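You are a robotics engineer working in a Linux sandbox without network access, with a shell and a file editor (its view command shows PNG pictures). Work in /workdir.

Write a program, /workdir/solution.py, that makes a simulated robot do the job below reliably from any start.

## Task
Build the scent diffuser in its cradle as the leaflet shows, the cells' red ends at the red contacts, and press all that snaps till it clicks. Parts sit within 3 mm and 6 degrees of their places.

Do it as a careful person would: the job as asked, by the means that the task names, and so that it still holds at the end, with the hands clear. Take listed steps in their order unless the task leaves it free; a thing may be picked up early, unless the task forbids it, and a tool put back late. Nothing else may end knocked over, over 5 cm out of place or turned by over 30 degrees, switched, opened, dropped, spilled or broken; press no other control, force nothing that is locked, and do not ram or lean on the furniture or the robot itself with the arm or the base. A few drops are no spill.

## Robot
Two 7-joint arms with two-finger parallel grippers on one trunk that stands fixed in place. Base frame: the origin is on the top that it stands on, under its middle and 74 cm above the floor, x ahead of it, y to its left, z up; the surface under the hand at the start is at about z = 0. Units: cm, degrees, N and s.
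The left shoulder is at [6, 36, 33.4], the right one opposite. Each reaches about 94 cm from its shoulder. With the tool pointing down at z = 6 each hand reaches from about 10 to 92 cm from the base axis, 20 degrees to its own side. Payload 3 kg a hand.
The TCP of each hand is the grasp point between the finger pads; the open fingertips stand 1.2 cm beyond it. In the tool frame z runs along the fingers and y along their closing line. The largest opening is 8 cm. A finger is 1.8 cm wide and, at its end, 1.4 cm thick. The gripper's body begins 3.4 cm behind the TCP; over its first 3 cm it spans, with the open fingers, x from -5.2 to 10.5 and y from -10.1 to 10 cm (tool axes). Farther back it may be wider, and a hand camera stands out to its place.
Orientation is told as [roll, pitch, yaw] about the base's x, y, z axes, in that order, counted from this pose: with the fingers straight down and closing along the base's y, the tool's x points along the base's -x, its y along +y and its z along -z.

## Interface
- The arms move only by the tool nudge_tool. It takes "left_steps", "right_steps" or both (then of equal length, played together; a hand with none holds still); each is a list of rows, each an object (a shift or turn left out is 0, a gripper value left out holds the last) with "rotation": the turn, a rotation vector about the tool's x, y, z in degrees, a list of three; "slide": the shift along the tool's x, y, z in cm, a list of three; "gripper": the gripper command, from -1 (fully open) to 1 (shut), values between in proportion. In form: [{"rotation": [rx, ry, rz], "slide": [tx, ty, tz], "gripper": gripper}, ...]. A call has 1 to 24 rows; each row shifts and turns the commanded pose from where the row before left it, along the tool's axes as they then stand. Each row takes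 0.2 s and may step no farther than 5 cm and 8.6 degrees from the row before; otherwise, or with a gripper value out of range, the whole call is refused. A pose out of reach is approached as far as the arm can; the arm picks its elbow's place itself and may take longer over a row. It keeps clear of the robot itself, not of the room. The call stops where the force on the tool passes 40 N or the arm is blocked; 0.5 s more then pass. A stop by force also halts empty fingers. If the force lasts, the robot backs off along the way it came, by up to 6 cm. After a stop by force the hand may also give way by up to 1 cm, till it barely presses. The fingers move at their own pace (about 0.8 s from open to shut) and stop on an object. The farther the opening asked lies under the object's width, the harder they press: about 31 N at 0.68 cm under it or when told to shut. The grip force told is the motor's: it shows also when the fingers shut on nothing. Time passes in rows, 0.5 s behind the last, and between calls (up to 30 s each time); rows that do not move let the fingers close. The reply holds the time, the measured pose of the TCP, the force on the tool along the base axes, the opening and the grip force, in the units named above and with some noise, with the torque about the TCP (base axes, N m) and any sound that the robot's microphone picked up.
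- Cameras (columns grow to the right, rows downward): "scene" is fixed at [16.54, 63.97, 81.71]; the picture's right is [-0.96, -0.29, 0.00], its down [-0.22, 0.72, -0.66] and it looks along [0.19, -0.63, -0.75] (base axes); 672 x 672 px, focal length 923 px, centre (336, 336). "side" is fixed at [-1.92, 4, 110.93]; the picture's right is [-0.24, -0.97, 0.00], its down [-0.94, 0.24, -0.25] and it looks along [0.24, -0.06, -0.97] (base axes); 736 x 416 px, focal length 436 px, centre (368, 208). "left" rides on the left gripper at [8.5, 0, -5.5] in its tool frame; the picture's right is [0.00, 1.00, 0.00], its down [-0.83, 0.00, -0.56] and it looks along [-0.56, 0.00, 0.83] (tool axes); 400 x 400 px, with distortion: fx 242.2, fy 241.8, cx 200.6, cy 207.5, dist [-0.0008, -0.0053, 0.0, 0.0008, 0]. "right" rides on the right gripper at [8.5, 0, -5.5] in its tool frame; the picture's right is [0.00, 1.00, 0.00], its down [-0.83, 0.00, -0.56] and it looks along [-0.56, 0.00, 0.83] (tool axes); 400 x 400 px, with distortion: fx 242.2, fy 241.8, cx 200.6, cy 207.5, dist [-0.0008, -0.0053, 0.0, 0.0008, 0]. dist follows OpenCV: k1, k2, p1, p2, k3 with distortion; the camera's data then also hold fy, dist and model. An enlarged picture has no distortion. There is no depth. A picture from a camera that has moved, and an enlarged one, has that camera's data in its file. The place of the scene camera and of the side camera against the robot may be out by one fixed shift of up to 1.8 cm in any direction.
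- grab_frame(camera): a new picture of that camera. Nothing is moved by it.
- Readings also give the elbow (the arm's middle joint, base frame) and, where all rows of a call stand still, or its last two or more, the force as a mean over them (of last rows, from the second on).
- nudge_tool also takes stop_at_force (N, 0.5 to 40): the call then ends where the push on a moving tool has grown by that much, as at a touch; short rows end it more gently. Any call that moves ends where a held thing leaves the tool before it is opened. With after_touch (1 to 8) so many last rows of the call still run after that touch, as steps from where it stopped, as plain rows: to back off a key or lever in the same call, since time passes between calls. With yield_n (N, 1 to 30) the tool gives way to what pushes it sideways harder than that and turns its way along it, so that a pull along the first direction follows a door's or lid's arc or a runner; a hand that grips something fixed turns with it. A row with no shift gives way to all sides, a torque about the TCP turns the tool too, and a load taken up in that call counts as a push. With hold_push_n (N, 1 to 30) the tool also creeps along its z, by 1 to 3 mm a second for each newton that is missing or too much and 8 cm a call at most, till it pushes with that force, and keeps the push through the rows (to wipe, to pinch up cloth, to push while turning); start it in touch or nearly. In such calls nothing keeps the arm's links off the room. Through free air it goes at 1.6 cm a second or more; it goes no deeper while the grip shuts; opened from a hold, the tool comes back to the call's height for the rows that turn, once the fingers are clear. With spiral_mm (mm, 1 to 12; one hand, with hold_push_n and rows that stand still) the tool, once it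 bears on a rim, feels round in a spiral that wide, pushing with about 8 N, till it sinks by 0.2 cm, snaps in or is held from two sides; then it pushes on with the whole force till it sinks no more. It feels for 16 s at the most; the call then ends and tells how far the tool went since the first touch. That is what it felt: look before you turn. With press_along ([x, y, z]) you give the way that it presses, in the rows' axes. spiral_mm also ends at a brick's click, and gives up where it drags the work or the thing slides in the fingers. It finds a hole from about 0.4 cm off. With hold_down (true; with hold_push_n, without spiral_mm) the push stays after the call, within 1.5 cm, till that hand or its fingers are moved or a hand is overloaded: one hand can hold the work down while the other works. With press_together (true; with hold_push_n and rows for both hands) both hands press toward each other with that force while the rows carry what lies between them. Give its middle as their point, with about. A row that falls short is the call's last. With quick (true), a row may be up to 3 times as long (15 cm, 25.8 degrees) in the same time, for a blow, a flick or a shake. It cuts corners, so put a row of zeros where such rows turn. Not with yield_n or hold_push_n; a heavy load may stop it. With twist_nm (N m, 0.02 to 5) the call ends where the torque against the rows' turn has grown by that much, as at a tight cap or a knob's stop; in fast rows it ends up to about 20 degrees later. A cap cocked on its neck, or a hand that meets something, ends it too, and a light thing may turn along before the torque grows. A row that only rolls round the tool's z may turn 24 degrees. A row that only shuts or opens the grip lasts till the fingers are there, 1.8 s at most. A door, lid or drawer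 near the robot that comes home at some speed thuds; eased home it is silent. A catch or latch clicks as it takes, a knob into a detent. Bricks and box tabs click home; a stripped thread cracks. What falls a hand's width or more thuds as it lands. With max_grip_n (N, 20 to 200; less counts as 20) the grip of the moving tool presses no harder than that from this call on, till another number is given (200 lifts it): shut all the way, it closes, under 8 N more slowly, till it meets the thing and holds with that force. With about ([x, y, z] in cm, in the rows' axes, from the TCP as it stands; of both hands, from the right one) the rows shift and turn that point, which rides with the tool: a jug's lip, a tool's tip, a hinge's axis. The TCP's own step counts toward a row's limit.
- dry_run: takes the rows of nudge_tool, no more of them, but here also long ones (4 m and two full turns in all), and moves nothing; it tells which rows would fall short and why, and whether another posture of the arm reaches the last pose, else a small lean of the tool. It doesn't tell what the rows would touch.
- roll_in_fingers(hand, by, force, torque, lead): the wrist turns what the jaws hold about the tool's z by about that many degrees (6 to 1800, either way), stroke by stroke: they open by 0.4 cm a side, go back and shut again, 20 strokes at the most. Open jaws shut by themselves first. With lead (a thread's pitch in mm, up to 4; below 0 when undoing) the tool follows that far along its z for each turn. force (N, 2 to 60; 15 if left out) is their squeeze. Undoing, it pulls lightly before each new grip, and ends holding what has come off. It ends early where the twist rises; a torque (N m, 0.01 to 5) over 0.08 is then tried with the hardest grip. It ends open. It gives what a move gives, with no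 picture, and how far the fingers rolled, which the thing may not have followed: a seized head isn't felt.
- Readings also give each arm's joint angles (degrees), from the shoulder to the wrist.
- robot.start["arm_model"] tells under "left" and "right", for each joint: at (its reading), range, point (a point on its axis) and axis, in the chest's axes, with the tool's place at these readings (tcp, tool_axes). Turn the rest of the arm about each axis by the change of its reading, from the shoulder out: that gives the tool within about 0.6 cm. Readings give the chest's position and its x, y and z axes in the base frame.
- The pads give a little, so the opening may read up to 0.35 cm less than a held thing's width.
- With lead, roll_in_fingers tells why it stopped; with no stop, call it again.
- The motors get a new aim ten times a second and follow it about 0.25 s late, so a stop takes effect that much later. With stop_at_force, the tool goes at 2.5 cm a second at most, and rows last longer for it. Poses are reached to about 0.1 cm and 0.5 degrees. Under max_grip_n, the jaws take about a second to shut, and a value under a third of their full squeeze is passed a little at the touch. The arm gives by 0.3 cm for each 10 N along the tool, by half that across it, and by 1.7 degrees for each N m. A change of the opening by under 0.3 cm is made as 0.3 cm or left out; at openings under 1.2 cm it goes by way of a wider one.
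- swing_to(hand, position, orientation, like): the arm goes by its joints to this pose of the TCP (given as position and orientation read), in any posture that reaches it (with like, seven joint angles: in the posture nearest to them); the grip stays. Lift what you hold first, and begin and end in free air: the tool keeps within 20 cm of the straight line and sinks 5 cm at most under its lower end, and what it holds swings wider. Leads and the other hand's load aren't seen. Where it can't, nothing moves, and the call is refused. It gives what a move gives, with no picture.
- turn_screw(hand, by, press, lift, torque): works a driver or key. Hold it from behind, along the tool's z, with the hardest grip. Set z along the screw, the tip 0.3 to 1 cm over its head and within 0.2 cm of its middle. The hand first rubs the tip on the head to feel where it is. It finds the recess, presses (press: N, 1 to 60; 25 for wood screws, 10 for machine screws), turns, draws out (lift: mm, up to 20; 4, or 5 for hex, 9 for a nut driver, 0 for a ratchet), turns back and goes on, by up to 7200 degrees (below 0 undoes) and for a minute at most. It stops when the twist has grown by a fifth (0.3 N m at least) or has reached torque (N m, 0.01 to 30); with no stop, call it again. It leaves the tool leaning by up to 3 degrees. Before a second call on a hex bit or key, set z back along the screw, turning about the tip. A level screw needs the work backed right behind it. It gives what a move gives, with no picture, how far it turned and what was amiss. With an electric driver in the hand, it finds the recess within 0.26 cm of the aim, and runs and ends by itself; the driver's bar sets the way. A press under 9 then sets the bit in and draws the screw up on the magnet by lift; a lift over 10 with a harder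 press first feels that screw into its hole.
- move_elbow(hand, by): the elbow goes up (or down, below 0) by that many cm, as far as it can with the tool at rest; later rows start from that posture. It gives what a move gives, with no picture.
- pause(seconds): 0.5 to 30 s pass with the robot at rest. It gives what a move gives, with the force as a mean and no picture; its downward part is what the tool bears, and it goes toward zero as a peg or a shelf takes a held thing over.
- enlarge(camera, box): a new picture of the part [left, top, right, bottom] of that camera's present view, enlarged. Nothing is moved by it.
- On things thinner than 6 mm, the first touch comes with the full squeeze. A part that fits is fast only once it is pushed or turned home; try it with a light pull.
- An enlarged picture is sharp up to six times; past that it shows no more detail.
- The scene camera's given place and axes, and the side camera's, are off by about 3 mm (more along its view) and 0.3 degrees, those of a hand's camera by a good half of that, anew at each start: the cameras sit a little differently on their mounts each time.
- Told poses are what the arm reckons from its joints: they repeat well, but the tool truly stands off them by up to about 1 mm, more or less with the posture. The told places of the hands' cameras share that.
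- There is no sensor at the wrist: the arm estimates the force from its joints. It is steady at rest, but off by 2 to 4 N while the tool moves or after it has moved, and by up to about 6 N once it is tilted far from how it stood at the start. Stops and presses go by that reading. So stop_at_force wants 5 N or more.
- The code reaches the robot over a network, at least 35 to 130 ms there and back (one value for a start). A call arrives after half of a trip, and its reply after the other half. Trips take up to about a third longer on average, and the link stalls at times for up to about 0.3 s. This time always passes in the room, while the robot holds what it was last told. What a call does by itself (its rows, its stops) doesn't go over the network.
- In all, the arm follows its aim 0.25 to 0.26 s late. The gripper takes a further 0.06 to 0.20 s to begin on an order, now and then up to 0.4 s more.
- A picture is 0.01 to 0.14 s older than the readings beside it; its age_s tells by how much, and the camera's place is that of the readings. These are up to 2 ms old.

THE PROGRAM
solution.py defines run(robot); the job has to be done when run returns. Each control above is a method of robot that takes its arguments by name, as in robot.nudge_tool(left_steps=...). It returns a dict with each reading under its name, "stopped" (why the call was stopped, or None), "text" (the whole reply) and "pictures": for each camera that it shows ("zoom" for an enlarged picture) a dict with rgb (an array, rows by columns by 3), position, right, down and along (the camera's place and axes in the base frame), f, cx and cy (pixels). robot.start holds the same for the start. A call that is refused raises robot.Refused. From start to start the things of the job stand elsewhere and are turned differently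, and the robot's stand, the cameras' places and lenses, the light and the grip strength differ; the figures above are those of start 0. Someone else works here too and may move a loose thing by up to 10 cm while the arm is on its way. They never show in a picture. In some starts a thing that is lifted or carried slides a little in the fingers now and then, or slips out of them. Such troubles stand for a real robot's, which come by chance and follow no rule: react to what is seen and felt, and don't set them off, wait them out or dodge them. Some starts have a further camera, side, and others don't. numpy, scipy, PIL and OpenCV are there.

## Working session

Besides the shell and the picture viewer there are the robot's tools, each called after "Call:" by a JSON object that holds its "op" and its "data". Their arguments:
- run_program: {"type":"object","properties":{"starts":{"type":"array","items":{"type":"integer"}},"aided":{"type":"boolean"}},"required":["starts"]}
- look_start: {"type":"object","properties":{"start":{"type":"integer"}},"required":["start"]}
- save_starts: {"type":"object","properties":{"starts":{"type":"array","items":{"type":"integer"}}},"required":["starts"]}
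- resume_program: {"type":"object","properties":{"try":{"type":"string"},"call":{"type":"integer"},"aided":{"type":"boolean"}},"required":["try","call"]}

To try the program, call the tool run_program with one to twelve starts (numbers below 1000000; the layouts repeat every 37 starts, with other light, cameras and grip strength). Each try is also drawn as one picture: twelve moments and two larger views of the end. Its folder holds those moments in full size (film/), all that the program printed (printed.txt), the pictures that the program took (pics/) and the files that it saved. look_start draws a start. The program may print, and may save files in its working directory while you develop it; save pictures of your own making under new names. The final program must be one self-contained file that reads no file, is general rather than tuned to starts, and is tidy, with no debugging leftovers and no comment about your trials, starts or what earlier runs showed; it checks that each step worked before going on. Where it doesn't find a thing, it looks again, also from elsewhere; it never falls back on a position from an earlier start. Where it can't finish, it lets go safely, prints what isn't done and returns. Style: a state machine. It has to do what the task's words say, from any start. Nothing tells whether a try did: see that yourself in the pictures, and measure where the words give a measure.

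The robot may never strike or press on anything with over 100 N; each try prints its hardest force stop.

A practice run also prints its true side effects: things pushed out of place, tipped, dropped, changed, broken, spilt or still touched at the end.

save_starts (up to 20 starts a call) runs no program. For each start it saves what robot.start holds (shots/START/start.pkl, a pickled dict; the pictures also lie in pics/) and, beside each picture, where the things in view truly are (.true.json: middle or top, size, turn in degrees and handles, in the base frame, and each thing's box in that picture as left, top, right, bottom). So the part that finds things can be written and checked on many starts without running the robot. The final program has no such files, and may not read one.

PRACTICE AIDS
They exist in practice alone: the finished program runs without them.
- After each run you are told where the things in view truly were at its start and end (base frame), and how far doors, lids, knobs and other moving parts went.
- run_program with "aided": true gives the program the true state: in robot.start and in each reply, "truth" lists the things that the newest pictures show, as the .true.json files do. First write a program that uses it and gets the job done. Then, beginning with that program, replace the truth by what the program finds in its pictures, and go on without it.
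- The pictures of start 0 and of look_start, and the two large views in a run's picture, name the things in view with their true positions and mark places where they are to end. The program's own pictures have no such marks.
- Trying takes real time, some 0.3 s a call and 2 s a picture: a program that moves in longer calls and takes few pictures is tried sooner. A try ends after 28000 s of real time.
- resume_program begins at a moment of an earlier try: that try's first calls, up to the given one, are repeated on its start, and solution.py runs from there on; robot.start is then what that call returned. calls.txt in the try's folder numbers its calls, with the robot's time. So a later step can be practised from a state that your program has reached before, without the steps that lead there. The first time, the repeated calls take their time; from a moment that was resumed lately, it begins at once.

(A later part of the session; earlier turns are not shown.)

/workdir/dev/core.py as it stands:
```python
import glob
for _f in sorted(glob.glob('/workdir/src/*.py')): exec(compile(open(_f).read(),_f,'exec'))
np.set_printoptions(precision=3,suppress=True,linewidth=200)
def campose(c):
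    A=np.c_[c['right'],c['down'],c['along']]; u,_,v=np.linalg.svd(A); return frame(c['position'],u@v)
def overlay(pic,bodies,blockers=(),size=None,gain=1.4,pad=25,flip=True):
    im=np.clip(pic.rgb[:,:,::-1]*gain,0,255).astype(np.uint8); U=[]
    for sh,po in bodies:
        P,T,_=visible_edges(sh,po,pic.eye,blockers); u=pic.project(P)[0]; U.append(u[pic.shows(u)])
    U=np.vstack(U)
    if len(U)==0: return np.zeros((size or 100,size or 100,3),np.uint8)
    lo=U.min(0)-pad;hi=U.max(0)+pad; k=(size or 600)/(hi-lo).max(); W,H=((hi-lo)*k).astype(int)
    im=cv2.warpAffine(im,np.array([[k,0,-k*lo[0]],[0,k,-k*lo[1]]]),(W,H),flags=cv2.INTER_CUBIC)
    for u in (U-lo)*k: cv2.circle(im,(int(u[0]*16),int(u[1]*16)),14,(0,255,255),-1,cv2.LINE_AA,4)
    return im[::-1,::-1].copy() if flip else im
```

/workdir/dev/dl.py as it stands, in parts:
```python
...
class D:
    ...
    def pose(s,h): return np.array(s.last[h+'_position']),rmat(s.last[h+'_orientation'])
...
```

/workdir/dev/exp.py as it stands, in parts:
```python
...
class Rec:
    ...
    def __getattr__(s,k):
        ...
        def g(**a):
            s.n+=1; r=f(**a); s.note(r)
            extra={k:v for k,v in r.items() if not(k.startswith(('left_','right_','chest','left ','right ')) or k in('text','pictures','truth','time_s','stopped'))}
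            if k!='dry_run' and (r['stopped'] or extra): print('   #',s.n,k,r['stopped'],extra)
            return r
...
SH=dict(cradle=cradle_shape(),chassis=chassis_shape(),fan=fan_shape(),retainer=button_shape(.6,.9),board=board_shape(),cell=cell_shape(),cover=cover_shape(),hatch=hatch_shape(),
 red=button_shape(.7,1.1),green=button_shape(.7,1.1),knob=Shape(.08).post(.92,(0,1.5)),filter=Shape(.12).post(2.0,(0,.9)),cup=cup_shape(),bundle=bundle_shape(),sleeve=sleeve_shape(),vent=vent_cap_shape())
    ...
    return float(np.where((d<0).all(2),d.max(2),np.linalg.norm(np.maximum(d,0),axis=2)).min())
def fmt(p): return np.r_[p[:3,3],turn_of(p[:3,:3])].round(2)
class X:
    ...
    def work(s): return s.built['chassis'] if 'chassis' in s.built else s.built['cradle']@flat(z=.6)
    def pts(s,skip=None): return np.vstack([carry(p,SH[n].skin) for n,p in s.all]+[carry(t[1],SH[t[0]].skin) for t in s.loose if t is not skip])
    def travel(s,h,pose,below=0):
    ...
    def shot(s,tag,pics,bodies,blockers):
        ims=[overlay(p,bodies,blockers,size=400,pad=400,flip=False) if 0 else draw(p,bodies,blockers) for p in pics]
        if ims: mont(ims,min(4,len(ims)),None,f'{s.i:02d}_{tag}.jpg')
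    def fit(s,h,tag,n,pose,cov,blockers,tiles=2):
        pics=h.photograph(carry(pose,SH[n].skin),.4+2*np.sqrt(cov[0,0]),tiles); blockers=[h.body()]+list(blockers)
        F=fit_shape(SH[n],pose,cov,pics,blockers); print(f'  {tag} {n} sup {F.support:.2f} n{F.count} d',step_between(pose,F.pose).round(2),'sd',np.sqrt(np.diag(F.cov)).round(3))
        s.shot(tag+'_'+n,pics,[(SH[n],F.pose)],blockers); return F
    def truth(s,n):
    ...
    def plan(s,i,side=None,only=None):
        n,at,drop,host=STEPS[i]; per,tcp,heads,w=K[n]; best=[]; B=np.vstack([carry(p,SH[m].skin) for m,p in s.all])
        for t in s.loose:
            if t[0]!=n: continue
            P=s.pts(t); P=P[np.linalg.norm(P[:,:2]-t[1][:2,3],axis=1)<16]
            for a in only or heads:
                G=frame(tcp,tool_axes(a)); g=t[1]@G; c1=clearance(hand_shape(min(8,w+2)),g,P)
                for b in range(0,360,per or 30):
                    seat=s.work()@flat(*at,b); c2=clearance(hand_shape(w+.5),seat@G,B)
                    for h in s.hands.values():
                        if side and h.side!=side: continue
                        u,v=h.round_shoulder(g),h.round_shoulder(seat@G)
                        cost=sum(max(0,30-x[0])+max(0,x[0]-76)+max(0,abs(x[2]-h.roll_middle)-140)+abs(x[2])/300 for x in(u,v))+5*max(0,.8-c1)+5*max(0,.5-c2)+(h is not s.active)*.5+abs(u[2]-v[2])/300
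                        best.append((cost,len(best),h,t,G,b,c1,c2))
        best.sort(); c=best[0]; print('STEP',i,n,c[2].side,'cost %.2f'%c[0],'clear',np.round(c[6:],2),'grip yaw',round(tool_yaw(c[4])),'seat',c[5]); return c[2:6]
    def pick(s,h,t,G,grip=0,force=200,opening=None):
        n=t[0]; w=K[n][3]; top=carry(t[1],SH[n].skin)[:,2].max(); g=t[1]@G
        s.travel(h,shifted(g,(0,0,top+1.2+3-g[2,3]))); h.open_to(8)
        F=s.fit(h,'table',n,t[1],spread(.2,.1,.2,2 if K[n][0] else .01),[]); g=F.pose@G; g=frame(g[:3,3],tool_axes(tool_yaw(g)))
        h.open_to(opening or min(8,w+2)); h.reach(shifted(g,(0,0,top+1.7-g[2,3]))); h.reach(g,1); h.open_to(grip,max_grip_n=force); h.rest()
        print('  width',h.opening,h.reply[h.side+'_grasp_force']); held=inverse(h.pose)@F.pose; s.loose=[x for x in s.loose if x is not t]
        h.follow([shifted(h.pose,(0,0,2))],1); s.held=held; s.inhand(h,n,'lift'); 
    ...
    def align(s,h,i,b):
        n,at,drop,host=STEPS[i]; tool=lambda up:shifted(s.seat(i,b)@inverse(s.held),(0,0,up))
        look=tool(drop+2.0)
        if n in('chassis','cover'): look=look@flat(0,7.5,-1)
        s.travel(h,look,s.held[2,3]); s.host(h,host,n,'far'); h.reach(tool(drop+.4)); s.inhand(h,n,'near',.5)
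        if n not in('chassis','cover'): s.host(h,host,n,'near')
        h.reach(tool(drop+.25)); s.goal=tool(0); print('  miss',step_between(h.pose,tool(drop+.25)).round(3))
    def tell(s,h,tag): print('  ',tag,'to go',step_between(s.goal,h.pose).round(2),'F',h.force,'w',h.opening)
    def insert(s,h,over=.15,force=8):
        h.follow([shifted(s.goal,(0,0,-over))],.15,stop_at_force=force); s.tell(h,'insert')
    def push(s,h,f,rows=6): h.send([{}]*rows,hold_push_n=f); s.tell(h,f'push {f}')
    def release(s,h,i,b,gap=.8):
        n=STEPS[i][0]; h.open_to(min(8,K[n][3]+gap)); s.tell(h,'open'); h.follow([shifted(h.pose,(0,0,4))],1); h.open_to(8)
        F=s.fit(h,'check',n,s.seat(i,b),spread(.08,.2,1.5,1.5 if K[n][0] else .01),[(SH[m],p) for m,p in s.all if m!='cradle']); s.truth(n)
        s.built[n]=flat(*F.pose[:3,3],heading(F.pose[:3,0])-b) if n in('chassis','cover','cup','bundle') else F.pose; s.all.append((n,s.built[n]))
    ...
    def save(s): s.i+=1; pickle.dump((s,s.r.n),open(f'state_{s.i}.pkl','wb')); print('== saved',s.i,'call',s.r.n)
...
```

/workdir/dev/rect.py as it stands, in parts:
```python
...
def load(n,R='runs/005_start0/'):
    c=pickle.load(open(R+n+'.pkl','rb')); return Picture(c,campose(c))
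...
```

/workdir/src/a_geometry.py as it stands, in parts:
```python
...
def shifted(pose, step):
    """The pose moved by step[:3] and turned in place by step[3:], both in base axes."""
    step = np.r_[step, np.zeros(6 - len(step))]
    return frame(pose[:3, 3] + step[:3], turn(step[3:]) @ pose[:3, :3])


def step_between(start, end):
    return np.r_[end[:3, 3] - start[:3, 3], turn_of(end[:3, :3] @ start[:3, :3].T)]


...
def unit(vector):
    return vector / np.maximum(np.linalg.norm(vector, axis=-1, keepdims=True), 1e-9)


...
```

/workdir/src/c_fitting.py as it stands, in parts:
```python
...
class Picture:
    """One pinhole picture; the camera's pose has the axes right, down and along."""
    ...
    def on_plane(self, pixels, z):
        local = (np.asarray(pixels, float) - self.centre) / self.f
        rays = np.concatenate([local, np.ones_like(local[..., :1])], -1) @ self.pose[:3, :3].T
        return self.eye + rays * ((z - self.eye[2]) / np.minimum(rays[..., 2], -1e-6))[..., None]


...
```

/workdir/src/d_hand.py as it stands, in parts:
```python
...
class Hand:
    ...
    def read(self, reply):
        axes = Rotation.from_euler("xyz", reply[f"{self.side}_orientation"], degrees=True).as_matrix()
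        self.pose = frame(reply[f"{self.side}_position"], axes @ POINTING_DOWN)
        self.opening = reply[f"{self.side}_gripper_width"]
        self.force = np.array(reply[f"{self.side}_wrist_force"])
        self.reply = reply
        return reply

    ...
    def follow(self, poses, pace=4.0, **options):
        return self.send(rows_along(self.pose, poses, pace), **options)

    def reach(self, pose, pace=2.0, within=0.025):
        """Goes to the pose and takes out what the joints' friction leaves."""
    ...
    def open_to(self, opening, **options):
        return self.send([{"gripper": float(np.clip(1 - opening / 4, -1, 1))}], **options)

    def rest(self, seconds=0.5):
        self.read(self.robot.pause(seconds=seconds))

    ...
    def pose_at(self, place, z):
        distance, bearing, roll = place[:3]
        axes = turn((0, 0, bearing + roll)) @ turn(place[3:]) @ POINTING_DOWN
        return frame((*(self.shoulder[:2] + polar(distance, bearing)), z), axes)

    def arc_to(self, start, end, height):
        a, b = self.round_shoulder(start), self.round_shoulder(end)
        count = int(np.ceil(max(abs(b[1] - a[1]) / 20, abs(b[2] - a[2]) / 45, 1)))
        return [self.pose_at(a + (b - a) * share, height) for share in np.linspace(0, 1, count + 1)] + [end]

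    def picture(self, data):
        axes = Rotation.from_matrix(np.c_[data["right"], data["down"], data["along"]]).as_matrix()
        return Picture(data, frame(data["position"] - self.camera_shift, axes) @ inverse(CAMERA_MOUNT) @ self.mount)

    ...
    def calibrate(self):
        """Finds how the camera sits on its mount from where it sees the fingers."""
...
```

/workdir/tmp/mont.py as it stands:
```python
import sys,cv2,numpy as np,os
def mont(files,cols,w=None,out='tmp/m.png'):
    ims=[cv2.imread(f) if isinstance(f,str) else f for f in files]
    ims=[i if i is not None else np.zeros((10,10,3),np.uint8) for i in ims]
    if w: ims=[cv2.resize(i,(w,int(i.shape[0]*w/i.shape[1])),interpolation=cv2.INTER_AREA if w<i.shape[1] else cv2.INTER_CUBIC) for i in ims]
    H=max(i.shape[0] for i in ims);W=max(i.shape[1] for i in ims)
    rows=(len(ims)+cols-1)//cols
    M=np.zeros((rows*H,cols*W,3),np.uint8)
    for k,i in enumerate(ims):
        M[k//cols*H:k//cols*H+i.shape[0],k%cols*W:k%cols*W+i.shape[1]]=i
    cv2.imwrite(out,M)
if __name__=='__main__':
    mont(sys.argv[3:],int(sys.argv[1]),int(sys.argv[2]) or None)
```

```bash
cd /workdir && sed -n 9,30p runs/009_start0/calls.txt | cut -c1-170; grep -v "enlarge\|stops so far" runs/009_start0/printed.txt | cut -c1-170 | sed -n 17,60p
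```

```text
9 17.7 s nudge_tool
10 23.5 s nudge_tool
11 24.3 s nudge_tool
12 25.1 s nudge_tool
13 25.2 s enlarge
14 25.3 s enlarge
15 25.4 s enlarge
16 25.5 s enlarge
17 26.6 s nudge_tool
18 27.4 s nudge_tool
19 28.2 s nudge_tool
20 29.0 s nudge_tool
21 29.8 s nudge_tool
22 30.6 s nudge_tool
23 31.6 s nudge_tool
24 32.6 s nudge_tool
25 33.6 s nudge_tool
26 35.0 s nudge_tool
27 36.1 s pause
28 37.1 s nudge_tool
29 37.2 s enlarge
30 37.3 s enlarge
STEP 1 fan left cost 0.17 clear [3.16 0.51] grip yaw -180 seat 180
  table fan sup 0.80 n294 d [-0.02 -0.04 -0.06 -0.05  0.07  0.4 ] sd [0.006 0.005 0.008 0.102 0.1   0.084]
  width 3.93 31.3
  lift fan sup 0.76 n260 d [ 0.05  0.08 -0.02 -0.03  0.25  0.1 ] sd [0.006 0.005 0.005 0.071 0.068 0.081]
  far chassis sup 0.08 n553 d [-0.06  0.03 -0.03  0.01  0.   -0.18] sd [0.008 0.011 0.02  0.132 0.137 0.089]
  near fan sup 0.72 n256 d [-0.01 -0.04  0.   -0.23 -0.13 -0.11] sd [0.002 0.007 0.005 0.061 0.077 0.082]
  near chassis sup 0.14 n473 d [-0.3   0.05  0.01  0.01 -0.01  0.11] sd [0.005 0.01  0.015 0.132 0.124 0.072]
  miss [ 0.001  0.057  0.026  0.237 -0.044  0.061]
   insert to go [ 0.04  0.01 -0.1   0.26  0.14 -0.06] F [-0.1  0.4  0. ] w 3.93
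   push 8 to go [ 0.01 -0.02 -1.11  0.06  0.64 -0.16] F [-2.2  3.7 11.3] w 3.93
   push 15 to go [ 0.02 -0.02 -1.12  0.07  0.94 -0.26] F [-3.2  4.9 14.5] w 3.93
   push 25 to go [ 0.03 -0.03 -1.15 -0.03  1.34 -0.26] F [-4.5  7.7 24.4] w 3.93
   open to go [-0.31 -0.03 -1.13  0.07  1.54 -0.36] F [-9.2  3.6  4. ] w 4.68
  check fan sup 0.33 n253 d [-0.03  0.13 -0.32 -2.56 -0.28  0.78] sd [0.004 0.015 0.014 0.146 0.202 0.153]
   TRUE fan [ 5.44 -0.08  0.27] yaw -179.9 tilt 0 z [-0.23  0.77]
== saved 2 call 126
STEP 2 retainer left cost 0.42 clear [3.52 0.43] grip yaw 60 seat 330
  table retainer sup 0.79 n129 d [-0.02 -0.02 -0.03 -0.04  0.04 -0.  ] sd [0.012 0.01  0.018 0.158 0.159 0.01 ]
  width 1.11 30.8
  lift retainer sup 0.80 n81 d [-0.08 -0.04  0.01 -0.29  0.49 -0.  ] sd [0.012 0.01  0.011 0.225 0.224 0.01 ]
  far chassis sup 0.15 n606 d [-0.28  0.01  0.01 -0.01  0.03 -0.24] sd [0.005 0.009 0.017 0.104 0.131 0.065]
  near retainer sup 0.82 n76 d [ 0.04  0.    0.03  0.04 -0.    0.  ] sd [0.008 0.013 0.011 0.184 0.205 0.01 ]
  near chassis sup 0.20 n531 d [-0.05  0.03  0.01 -0.    0.05  0.34] sd [0.005 0.008 0.015 0.092 0.119 0.06 ]
  miss [ 0.071 -0.027 -0.013  0.146  0.336  0.043]
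   insert to go [ 0.1   0.03 -0.14 -0.11 -0.2  -0.04] F [0.4 0.8 1.1] w 1.11
   push 8 to go [ 0.1   0.03 -1.52 -0.14  0.25 -0.04] F [-1.7  0.8 -0.5] w 1.11
   push 15 to go [ 0.16 -0.05 -1.71 -0.36  0.23 -0.04] F [-2.9  2.3 14.5] w 1.11
   push 25 to go [ 0.17 -0.05 -1.75 -0.22  0.2  -0.04] F [-5.7  5.6 25.4] w 1.11
   open to go [ 0.17 -0.04 -1.75 -0.14  0.25 -0.04] F [0.  0.6 1.2] w 1.98
  check retainer sup 0.16 n122 d [ 0.03  0.04  0.06  0.91 -0.34 -0.  ] sd [0.019 0.028 0.032 0.468 0.486 0.01 ]
   TRUE retainer [7.09 1.83 1.25] yaw -30.0 tilt 0 z [0.75 1.65]
== saved 3 call 175
STEP 3 retainer left cost 0.09 clear [2.45 0.6 ] grip yaw -255 seat 270
  table retainer sup 0.79 n129 d [-0.02 -0.05 -0.   -0.03  0.05 -0.  ] sd [0.014 0.006 0.018 0.158 0.161 0.01 ]
  width 0.0 24.0
  lift retainer sup 0.14 n45 d [ 0.03 -0.09  0.01  0.08  0.07 -0.  ] sd [0.031 0.015 0.034 0.647 0.618 0.01 ]
  far chassis sup 0.16 n974 d [-0.07 -0.01  0.01 -0.02  0.02 -0.01] sd [0.005 0.01  0.021 0.134 0.135 0.053]
  near retainer sup 0.37 n52 d [-0.01  0.09 -0.03  0.01  0.17  0.  ] sd [0.006 0.024 0.025 0.32  0.3   0.01 ]
  near chassis sup 0.15 n938 d [-0.01 -0.03  0.   -0.01 -0.04 -0.07] sd [0.005 0.01  0.024 0.141 0.139 0.054]
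  miss [-0.022 -0.08  -0.007 -0.211  0.092 -0.143]
   insert to go [ 0.02 -0.02 -0.16  0.21 -0.09 -0.36] F [0.4 0.5 0.7] w 0.0
   push 8 to go [ 0.04 -0.06 -1.7   0.21 -0.09 -0.36] F [-0.8  0.8  1.4] w 0.0
   push 15 to go [ 0.02 -0.11 -2.89  0.16 -0.31 -0.16] F [-3.4  4.8 15.5] w 0.0
   push 25 to go [ 0.03 -0.11 -2.89 -0.15 -0.29 -0.16] F [-5.3  5.4 25.8] w 0.0
```

View /workdir/runs/009_start0/film.png

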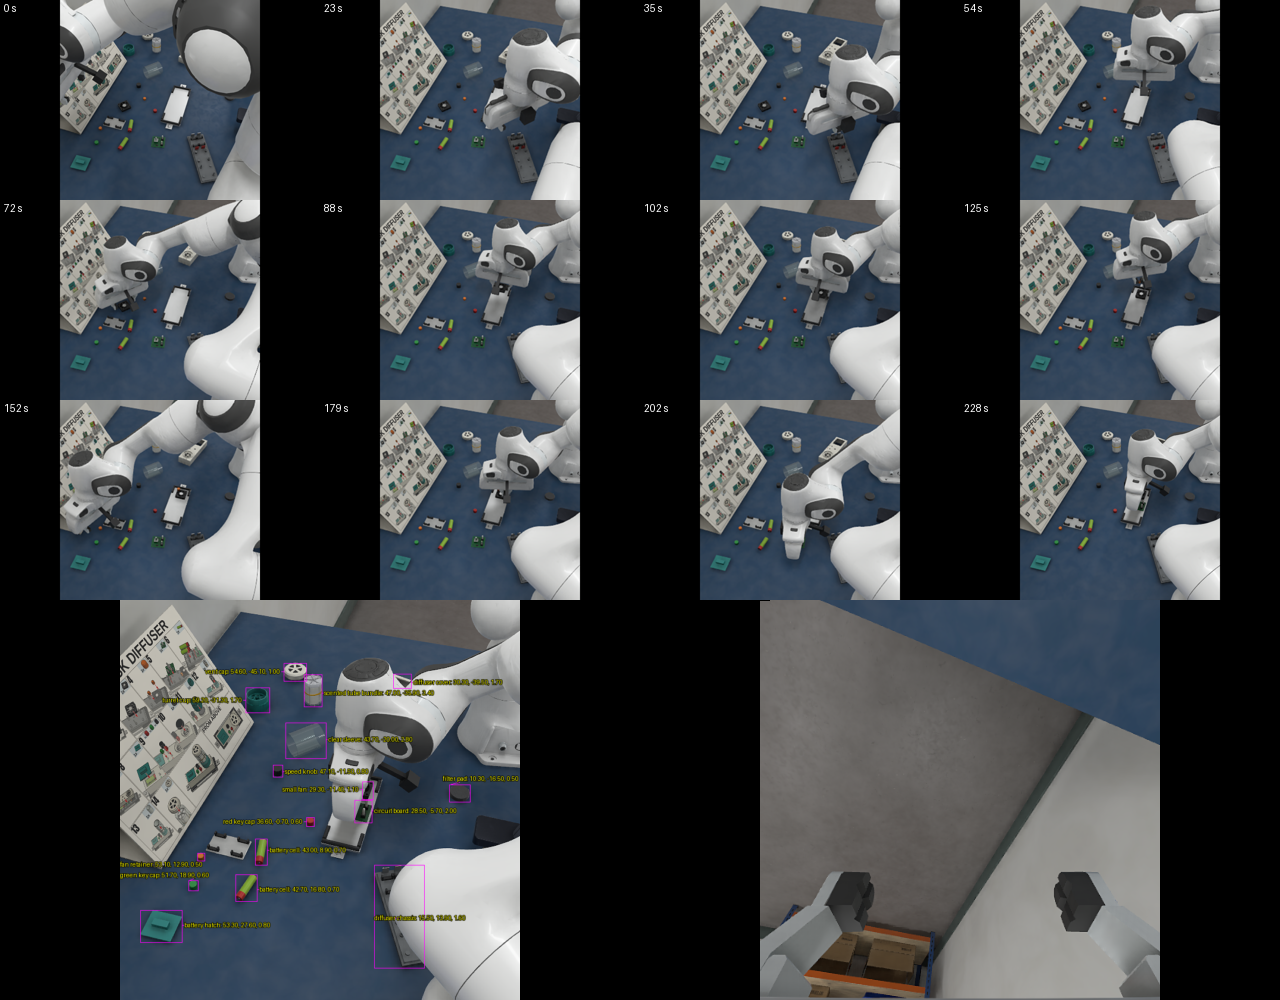

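```bash
cd /workdir && grep -n "hardest" runs/009_start0/printed.txt | head -2 | cut -c1-400; df -h . | tail -1; du -sh runs; ls runs/009_start0/pics | head -4; cat runs/009_start0/pics/$(ls runs/009_start0/pics | grep json | sed -n 6p) | tr -d ' \n' | cut -c1-600
cat > solution.py <<'E'
import sys; sys.path.insert(0,'/workdir/dev')
from exp import *
def run(robot):
    hands=[Hand(robot,k) for k in('left','right')]; out=[]
    for h in hands: h.calibrate(); print(h.side,step_between(CAMERA_MOUNT,h.mount))
    def park(h): return h.follow(h.arc_to(h.pose,h.pose_at(np.array([42,65*h.outward,0,0,0,0.]),42),42),pace=4.8)
    for h in hands: h.follow([shifted(h.pose,(0,0,42-h.pose[2,3]))])
    park(hands[0])
    for h in hands[::-1]:
        for r,b in ((40,-50),(62,-25),(40,0),(60,30),(40,50)):
            p=h.pose_at(np.array([r,b*h.outward,0,0,22,0.]),42)
            ok=h.follow(h.arc_to(h.pose,p,42),pace=4.8); e=np.abs(step_between(h.pose,p)).max()
            if not ok or e>1: print(h.side,r,b,h.reply['stopped'],e)
            v=[]
            for box in ([0,0,200,200],[200,0,400,200],[0,200,200,400],[200,200,400,400]):
                z=robot.enlarge(camera=h.side,box=box)['pictures']['zoom']; q=h.picture(z)
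                v.append(dict(rgb=cv2.imencode('.png',z['rgb'])[1],f=z['f'],cx=z['cx'],cy=z['cy'],pose=q.pose,tool=h.pose,side=h.side))
            out.append(v)
        park(h)
    pickle.dump(out,open('survey.pkl','wb'))
E
```

```text
132:   # 185 nudge_tool stopped in row 2 (left hand): the force on the tool passed its limit at 52 N (the readings are from after the stop); the commanded pose is now the measured one {'stops so far': '1, the hardest at 52 N', 'stopped in row 2 (left hand)': 'the force on the tool passed its limit at 52 N (the readings are from after the stop); the commanded pose is now the measured one'}
133:   # 186 nudge_tool None {'stops so far': '1, the hardest at 52 N'}
/dev/vda        252G  2.0G   80G   3% /
326M	runs
000_left.json
000_left.png
000_right.json
000_right.png
{"position":[45.51,18.44,32.24],"right":[0.0011,1.0,0.0014],"down":[0.828,-0.0017,0.5607],"along":[0.5607,0.0004,-0.828],"f":1093.2,"cx":-348.6,"cy":-237.3,"age_s":0.08}
```

Call:
{"op": "run_program", "data": {"starts": [0,1], "aided": true}}

```text
start 0: the program ran to its end; ended at 44 s after 59 calls; force stops 0; side effects: none; picture: runs/010_start0/film.png
truly, at the start (base frame, cm): diffuser chassis middle [15.5, 13.9, 1.6], turned 118.0 degrees; small fan middle [48.7, 0.5, 0.5], turned 138.0 degrees; circuit board middle [31.3, 12.1, 1.4], turned -80.0 degrees; filter pad middle [10.3, -16.5, 0.5], turned -90.0 degrees; scented tube bundle middle [47.0, -35.9, 3.4], turned 119.0 degrees; fan retainer middle [42.5, -5.5, 0.5], turned -101.0 degrees; fan retainer middle [53.1, 12.9, 0.5], turned -128.0 degrees; battery cell middle [43.0, 8.9, 0.7], turned 102.0 degrees; battery cell middle [42.7, 16.8, 0.7], turned 81.0 degrees; diffuser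 cover middle [30.3, -39.5, 1.7], turned 75.0 degrees; battery hatch middle [53.3, 27.6, 0.8], turned -177.0 degrees; speed knob middle [47.1, -11.5, 0.8], turned -176.0 degrees; green key cap middle [51.7, 18.9, 0.6], turned -67.0 degrees; red key cap middle [36.6, -0.7, 0.6], turned 150.0 degrees; turret cup middle [59.2, -31.3, 1.7], turned 145.0 degrees; clear sleeve middle [43.7, -20.0, 2.8], turned -44.0 degrees
truly, at the end (base frame, cm): diffuser chassis middle [15.5, 13.9, 1.6], turned 118.0 degrees; small fan middle [48.7, 0.5, 0.5], turned 138.0 degrees; circuit board middle [31.3, 12.1, 1.4], turned -80.0 degrees; filter pad middle [10.3, -16.5, 0.5], turned -90.0 degrees; scented tube bundle middle [47.0, -35.9, 3.4], turned 119.0 degrees; fan retainer middle [42.5, -5.5, 0.5], turned -101.0 degrees; fan retainer middle [53.1, 12.9, 0.5], turned -128.0 degrees; battery cell middle [43.0, 8.9, 0.7], turned 102.0 degrees; battery cell middle [42.7, 16.8, 0.7], turned 81.0 degrees; diffuser cover middle [30.3, -39.5, 1.7], turned 75.0 degrees; battery hatch middle [53.3, 27.6, 0.8], turned -177.0 degrees; speed knob middle [47.1, -11.5, 0.8], turned -176.0 degrees; green key cap middle [51.7, 18.9, 0.6], turned -67.0 degrees; red key cap middle [36.6, -0.7, 0.6], turned 150.0 degrees; turret cup middle [59.2, -31.3, 1.7], turned 145.0 degrees; clear sleeve middle [43.7, -20.0, 2.8], turned -44.0 degrees
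left [-0.099 -0.103  0.026 -0.015 -0.008 -0.036]
right [-0.062 -0.126 -0.079 -0.005 -0.044  0.   ]

start 1: the program ran to its end; ended at 52 s after 60 calls; force stops 0; side effects: none; picture: runs/010_start1/film.png
truly, at the start (base frame, cm): diffuser chassis middle [18.2, -15.2, 1.6], turned 14.0 degrees; small fan middle [38.2, -41.3, 0.5], turned 14.0 degrees; circuit board middle [50.1, -23.3, 1.4], turned -69.0 degrees; filter pad middle [44.8, -69.8, 0.5], turned -24.0 degrees; scented tube bundle middle [29.8, -83.6, 3.4], turned 64.0 degrees; fan retainer middle [44.2, -46.9, 0.5], turned -12.0 degrees; fan retainer middle [32.3, -34.2, 0.5], turned 114.0 degrees; battery cell middle [33.6, -24.9, 0.7], turned -125.0 degrees; battery cell middle [45.6, -37.2, 0.7], turned -169.0 degrees; diffuser cover middle [12.0, -64.2, 1.7], turned -6.0 degrees; battery hatch middle [59.9, -14.6, 0.8], turned 32.0 degrees; speed knob middle [38.8, -52.4, 0.8], turned -37.0 degrees; green key cap middle [44.5, -13.4, 0.6], turned -141.0 degrees; red key cap middle [18.4, -47.8, 0.6], turned -83.0 degrees; turret cup middle [48.8, -52.7, 1.7], turned -91.0 degrees; clear sleeve middle [34.9, -68.1, 2.8], turned 90.0 degrees
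truly, at the end (base frame, cm): diffuser chassis middle [18.2, -15.2, 1.6], turned 14.0 degrees; small fan middle [38.2, -41.3, 0.5], turned 14.0 degrees; circuit board middle [50.1, -23.3, 1.4], turned -69.0 degrees; filter pad middle [44.8, -69.8, 0.5], turned -24.0 degrees; scented tube bundle middle [29.8, -83.6, 3.4], turned 64.0 degrees; fan retainer middle [44.2, -46.9, 0.5], turned -12.0 degrees; fan retainer middle [32.3, -34.2, 0.5], turned 114.0 degrees; battery cell middle [33.6, -24.9, 0.7], turned -125.0 degrees; battery cell middle [45.6, -37.2, 0.7], turned -169.0 degrees; diffuser cover middle [12.0, -64.2, 1.7], turned -6.0 degrees; battery hatch middle [59.9, -14.6, 0.8], turned 32.0 degrees; speed knob middle [38.8, -52.4, 0.8], turned -37.0 degrees; green key cap middle [44.5, -13.4, 0.6], turned -141.0 degrees; turret cup middle [48.8, -52.7, 1.7], turned -91.0 degrees; clear sleeve middle [34.9, -68.1, 2.8], turned 90.0 degrees; vent cap middle [44.1, -84.3, 1.0], turned 31.0 degrees
left [-0.148  0.065  0.117 -0.223 -0.021  0.146]
right [ 0.071  0.17   0.098 -0.087 -0.041 -0.127]
```

```bash
cd /workdir && cat > dev/sv.py <<'E'
import sys,pickle,glob; sys.path[:0]=['/workdir/dev','/workdir/tmp']
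from core import *
from mont import mont
def survey(s):
    f=sorted(glob.glob(f'/workdir/runs/*_start{s}/survey.pkl'))[-1]; V=pickle.load(open(f,'rb')); out=[]
    for v in V:
        ps=[]
        for z in v:
            p=Picture({**z,'rgb':cv2.imdecode(z['rgb'],1)},z['pose']); p.tool=z['tool']; p.side=z['side']; ps.append(p)
        out.append(ps)
    return out
def whole(v): return np.vstack([np.hstack([v[0].rgb,v[1].rgb]),np.hstack([v[2].rgb,v[3].rgb])])[::-1,::-1,::-1]
if __name__=='__main__':
    mont([whole(v) for s in sys.argv[1:] for v in survey(int(s))],5,380)
E
python3 dev/sv.py 0 1
```

```text
(no output)
```

View /workdir/tmp/m.png

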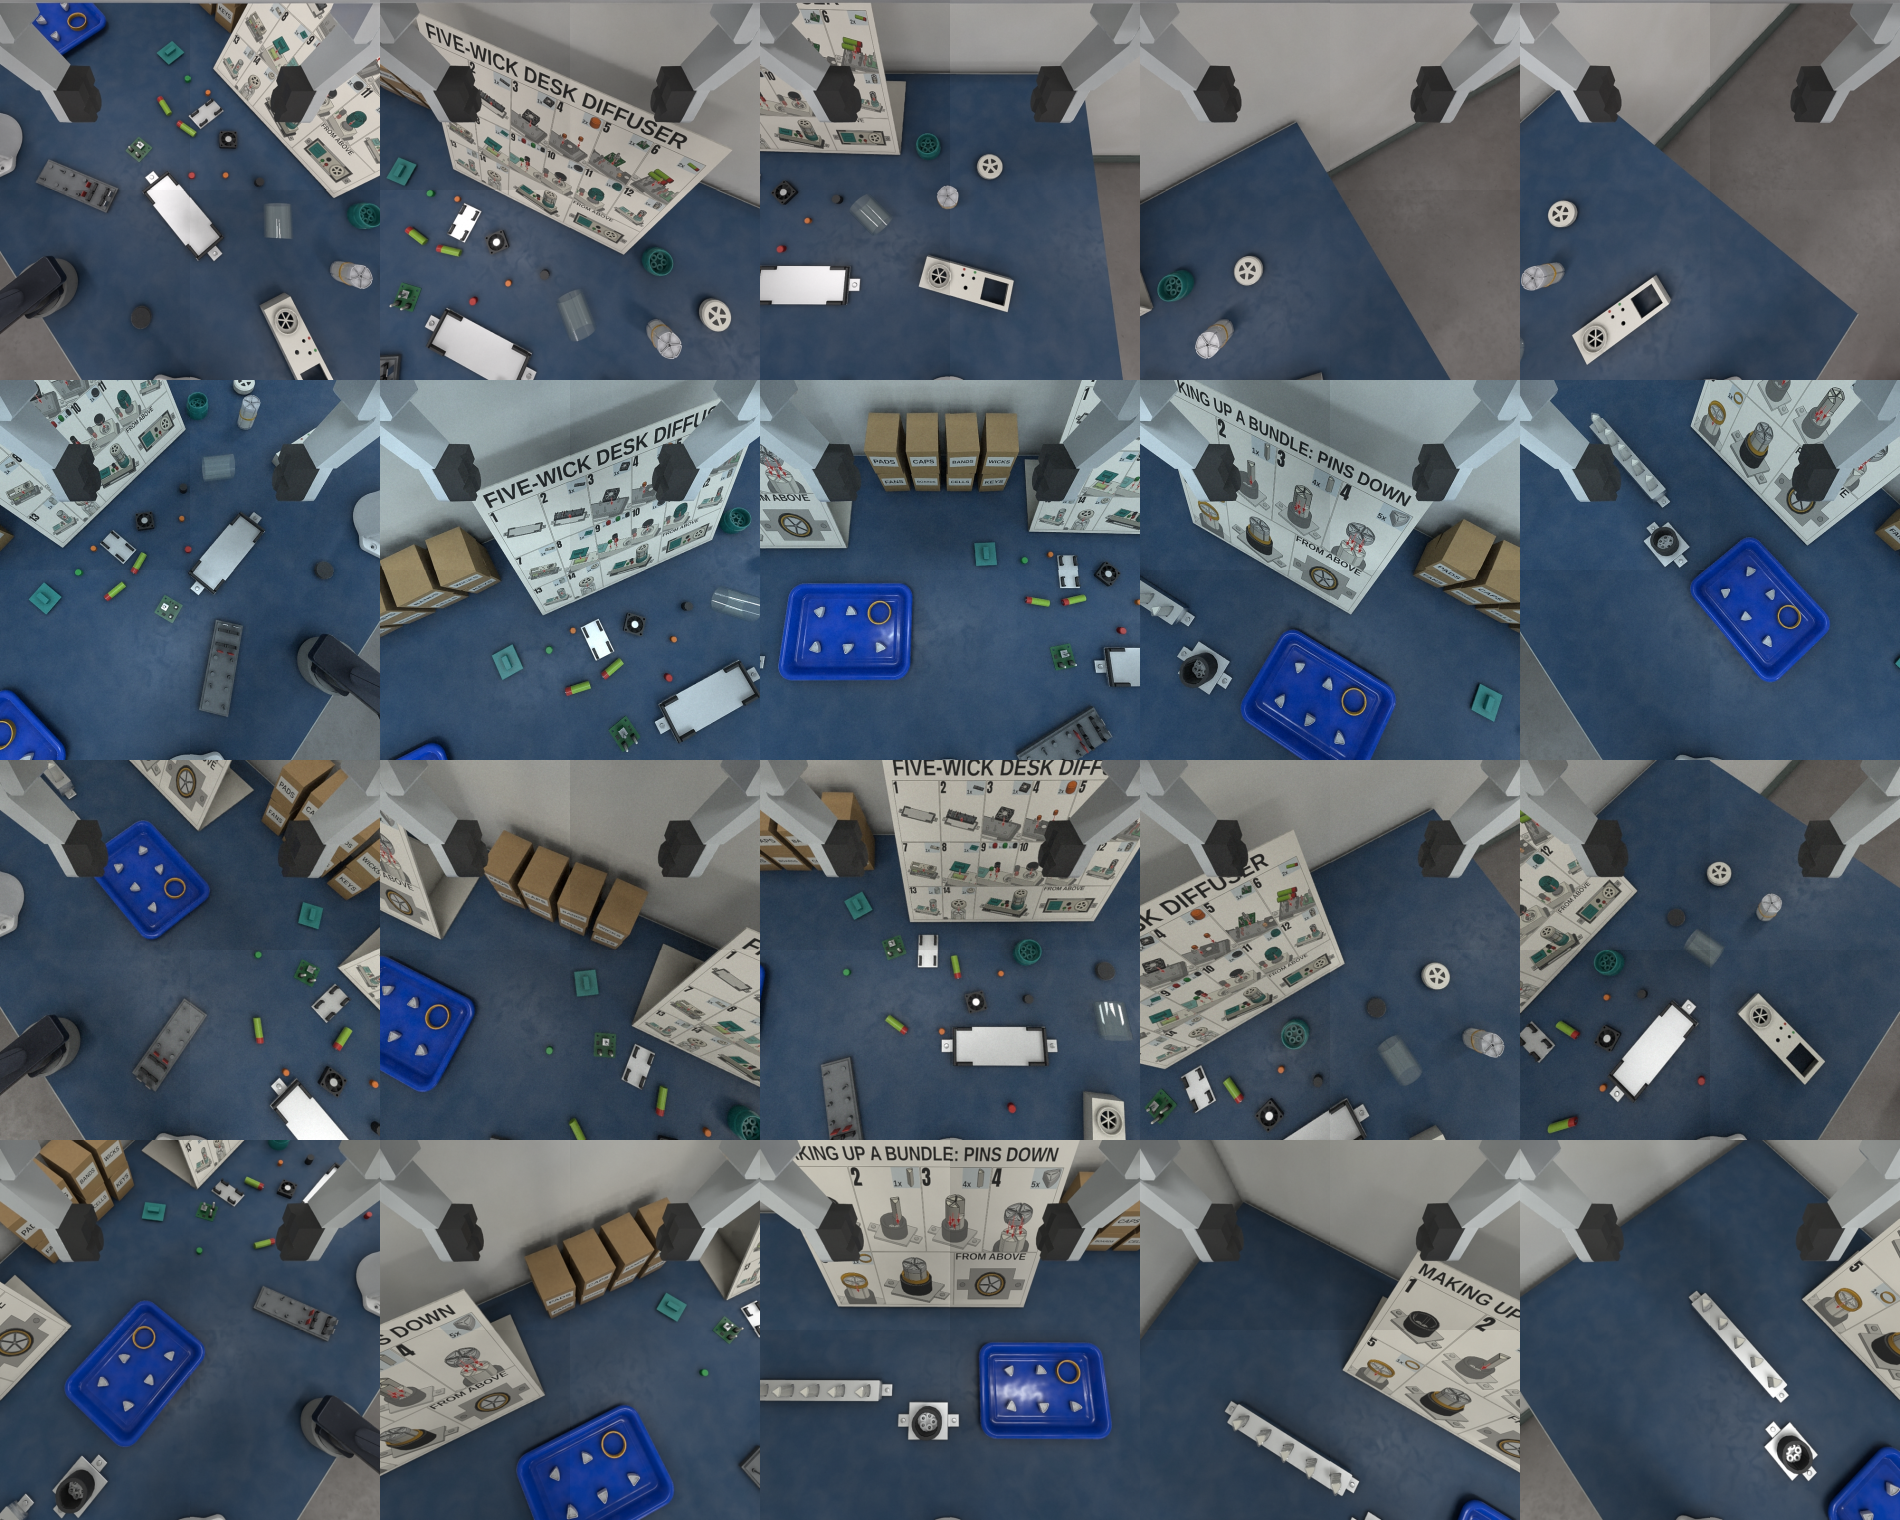

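```bash
cd /workdir && cat > tmp/tri.py <<'E'
import sys; sys.path[:0]=['/workdir/dev']
from sv import *
V=survey(0)+survey(1)
def ray(X,Y):
    k=int(Y//380)*5+int(X//380); x=800-(X%380)*800/380; y=800-(Y%380)*800/380
    p=V[k][int(y//400)*2+int(x//400)]; q=p.on_plane(np.array([x%400-.5,y%400-.5]),0); return p.eye,unit(q-p.eye),q
def tri(*px):
    A=np.zeros((3,3));b=np.zeros(3)
    for p in px:
        e,d,_=ray(*p); M=np.eye(3)-np.outer(d,d); A+=M; b+=M@e
    return np.linalg.solve(A,b)
print('BL',tri((450,172),(542,614),(1028,531),(214,70),(62,547)),'BR',tri((625,253),(899,154),(333,197),(185,427)))
print('TL',tri((408,20),(476,496)),'TR?',ray(733,147)[2])
print('s1 BL',tri((910,921),(632,1025),(339,967)),'BR',tri((1096,921),(1344,963),(1637,890)))
print('s1 TR',ray(1293,830)[:2])
print('box s0 top front right',tri((1019,443),(478,553)), 'bottom',ray(1004,492)[2],ray(875,491)[2])
print('wall s0',ray(1000,73)[2],ray(1296,122)[2],'s1',ray(1434,810)[2],ray(660,935)[2],ray(1242,1200)[2])
print('leaf2 s0',ray(846,548)[2],'s1',ray(837,1306)[2],ray(1023,1306)[2])
E
python3 tmp/tri.py
```

```text
BL [58.509 17.274  0.504] BR [ 57.737 -24.645   0.636]
TL [71.964 15.844 27.56 ] TR? [ 90.591 -38.994   0.   ]
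s1 BL [ 56.202 -26.691   0.503] BR [ 56.296 -68.877   0.91 ]
s1 TR (array([ 52.886, -62.916,  50.235]), array([ 0.602, -0.186, -0.777]))
box s0 top front right [72.792 22.031 11.681] bottom [68.901 22.45   0.   ] [69.139 53.727  0.   ]
wall s0 [ 79.46  -48.785   0.   ] [ 79.317 -69.304   0.   ] s1 [  78.998 -109.242    0.   ] [ 76.918 -25.22    0.   ] [ 79.559 104.219   0.   ]
leaf2 s0 [54.771 59.384  0.   ] s1 [55.084 61.599  0.   ] [55.215 18.976  0.   ]
```

```bash
cd /workdir && python3 - <<'E'
s=open('dev/exp.py').read()
s=s.replace("""or k in('text','pictures','truth','time_s','stopped'))}""","""or k in('text','pictures','truth','time_s','stopped','stops so far') or 'times; it has' in k or k.startswith('stopped in'))}""")
s=s.replace("print('   #',s.n,k,r['stopped'],extra)","print('   #',s.n,k,(r['stopped'] or '')[:110],extra)")
s=s.replace("def pts(s,skip=None): return np.vstack([","def pts(s,skip=None,room=False): return np.vstack(([LEAF] if room else [])+[")
s=s.replace("P=s.pts(t); P=","P=s.pts(t,True); P=")
s=s.replace("def fmt(p)","LEAF=np.array([(58.1+(y+3.7)*.018+z*.466,y,z) for y in np.arange(-24.7,17.5,1.) for z in np.arange(0,27,1.)])\ndef fmt(p)")
s=s.replace("5*max(0,.8-c1)","5*max(0,1.5-c1)").replace("max(0,30-x[0])","3*max(0,30-x[0])")
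s=s.replace("h.reach(g,1); h.open_to(grip,max_grip_n=force); h.rest()","assert h.reach(g,1); h.open_to(grip,max_grip_n=force); h.rest(); assert h.opening>w-.8")
s=s.replace("""print(f'  {tag} {n} sup {F.support:.2f} n{F.count} d',step_between(pose,F.pose).round(2),'sd',np.sqrt(np.diag(F.cov)).round(3))""","""print(f'  {tag} {n} sup {F.support:.2f} n{F.count} d',step_between(pose,F.pose).round(2))""")
s=s.replace("s.shot(tag+'_'+n,pics,[(SH[n],F.pose)],blockers); return F","s.shot(tag+'_'+n,pics,[(SH[n],F.pose)],blockers); pickle.dump((n,pose,cov,F,[dict(rgb=p.rgb,f=p.f,cx=p.centre[0]+.5,cy=p.centre[1]+.5,pose=p.pose) for p in pics],blockers),open(f'{s.i:02d}_{tag}_{n}.pkl','wb')); return F")
s=s.replace("print('  ',tag,'to go',step_between(s.goal,h.pose).round(2),'F',h.force,'w',h.opening)","print('  ',tag,'off',step_between(s.goal,h.pose)[:3].round(2),'F',h.force,'w',h.opening)")
open('dev/exp.py','w').write(s)
E
cat > solution.py <<'E'
import sys; sys.path.insert(0,'/workdir/dev')
from exp import *
def run(robot):
    x=X(Rec(robot))
    for i in range(5):
        h,t,G,b=x.plan(i,'right'); x.pick(h,t,G); x.align(h,i,b); x.insert(h)
        for f in (8,15,25): x.push(h,f)
        x.release(h,i,b); x.save()
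E
```

```text
(no output)
```

Call:
{"op": "run_program", "data": {"starts": [0], "aided": true}}

```text
start 0: the program crashed; ended at 165 s after 177 calls; force stops 1, the hardest at 44 N; side effects: none; picture: runs/011_start0/film.png
truly, at the start (base frame, cm): diffuser chassis middle [15.5, 13.9, 1.6], turned 118.0 degrees; small fan middle [48.7, 0.5, 0.5], turned 138.0 degrees; circuit board middle [31.3, 12.1, 1.4], turned -80.0 degrees; filter pad middle [10.3, -16.5, 0.5], turned -90.0 degrees; scented tube bundle middle [47.0, -35.9, 3.4], turned 119.0 degrees; fan retainer middle [42.5, -5.5, 0.5], turned -101.0 degrees; fan retainer middle [53.1, 12.9, 0.5], turned -128.0 degrees; battery cell middle [43.0, 8.9, 0.7], turned 102.0 degrees; battery cell middle [42.7, 16.8, 0.7], turned 81.0 degrees; diffuser cover middle [30.3, -39.5, 1.7], turned 75.0 degrees; battery hatch middle [53.3, 27.6, 0.8], turned -177.0 degrees; speed knob middle [47.1, -11.5, 0.8], turned -176.0 degrees; green key cap middle [51.7, 18.9, 0.6], turned -67.0 degrees; red key cap middle [36.6, -0.7, 0.6], turned 150.0 degrees; turret cup middle [59.2, -31.3, 1.7], turned 145.0 degrees; clear sleeve middle [43.7, -20.0, 2.8], turned -44.0 degrees
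truly, at the end (base frame, cm): diffuser chassis middle [29.5, -6.0, 2.2], turned -90.0 degrees; small fan middle [29.6, -11.5, 2.6], turned -180.0 degrees; circuit board middle [31.3, 12.1, 1.4], turned -80.0 degrees; filter pad middle [10.3, -16.5, 0.5], turned -90.0 degrees; scented tube bundle middle [47.0, -35.9, 3.4], turned 119.0 degrees; fan retainer middle [31.2, -13.1, 3.6], turned -90.0 degrees; fan retainer middle [53.1, 12.9, 0.5], turned -128.0 degrees; battery cell middle [43.0, 8.9, 0.7], turned 102.0 degrees; battery cell middle [42.7, 16.8, 0.7], turned 81.0 degrees; diffuser cover middle [30.3, -39.5, 1.7], turned 75.0 degrees; battery hatch middle [53.3, 27.6, 0.8], turned -177.0 degrees; speed knob middle [47.1, -11.5, 0.8], turned -176.0 degrees; green key cap middle [51.7, 18.9, 0.6], turned -67.0 degrees; turret cup middle [59.2, -31.3, 1.7], turned 145.0 degrees; clear sleeve middle [43.7, -20.0, 2.8], turned -44.0 degrees; vent cap middle [54.6, -45.1, 1.0], turned -104.0 degrees
 push 8 off [ 0.01  0.02 -0.01] F [-2.5 -1.9 11.5] w 3.93
   push 15 off [-0.    0.02 -0.02] F [-1.1  1.  12.3] w 3.93
   push 25 off [ 0.02  0.02 -0.04] F [-3.1 -1.5 25.4] w 3.93
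   open off [ 0.02  0.02 -0.05] F [ 0.6 -0.9  1.6] w 4.83
  check fan sup 0.83 n279 d [ 0.03  0.03  0.01 -0.04  0.05  0.13]
   TRUE fan [5.62 0.07 1.94] yaw -90.1 tilt 0 z [1.44 2.44]
== saved 2 call 117
STEP 2 retainer right cost 1.69 clear [2.75 0.18] grip yaw -210 seat 0
  table retainer sup 0.81 n130 d [0.04 0.11 0.03 0.   0.02 0.  ]
  width 1.11 31.0
  lift retainer sup 0.87 n77 d [ 0.04  0.04 -0.    0.09  0.27 -0.  ]
  far chassis sup 0.49 n780 d [ 0.08  0.05  0.03  0.02 -0.01 -0.02]
  near retainer sup 0.86 n77 d [-0.01 -0.01 -0.03  0.    0.06  0.  ]
  near chassis sup 0.50 n674 d [-0.03 -0.19  0.05 -0.06  0.12 -0.09]
  miss [-0.009  0.015 -0.01   0.017 -0.284 -0.029]
   # 160 nudge_tool stopped in row 7 (right hand): the force on the tool changed by as much as was asked; the commanded pose now l {}
   insert off [0.03 0.07 0.06] F [-0.6 -1.3  2.3] w 1.11
   push 8 off [0.04 0.06 0.04] F [-1.8  0.6  9. ] w 1.11
   # 162 nudge_tool  {'heard': 'snap'}
   push 15 off [ 0.04  0.07 -0.06] F [-2.6 -1.3 14.8] w 1.11
   push 25 off [ 0.05  0.09 -0.15] F [-4.8  0.2 25. ] w 1.11
   open off [ 0.03  0.09 -0.13] F [-0.5 -1.1  0.6] w 2.01
  check retainer sup 0.82 n130 d [-0.01  0.05 -0.01 -0.13  0.23  0.  ]
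   TRUE retainer [7.08 1.62 2.86] yaw 0.0 tilt 0 z [2.36 3.26]
== saved 3 call 167
STEP 3 retainer right cost 1.40 clear [2.04 0.27] grip yaw -225 seat 330
  table retainer sup 0.81 n129 d [ 0.06  0.04  0.03 -0.01  0.05 -0.  ]
   # 177 nudge_tool stopped in row 2 (right hand): the force on the tool passed its limit at 44 N (the readings are from after the {}
Traceback (most recent call last):
  File "solution.py", line 6, in run
    h,t,G,b=x.plan(i,'right'); x.pick(h,t,G); x.align(h,i,b); x.insert(h)
                               ~~~~~~^^^^^^^
  File "/workdir/dev/exp.py", line 94, in pick
    h.open_to(opening or min(8,w+2)); h.reach(shifted(g,(0,0,top+1.7-g[2,3]))); assert h.reach(g,1); h.open_to(grip,max_grip_n=force); h.rest(); assert h.opening>w-.8
                                                                                       ~~~~~~~^^^^^
AssertionError
```

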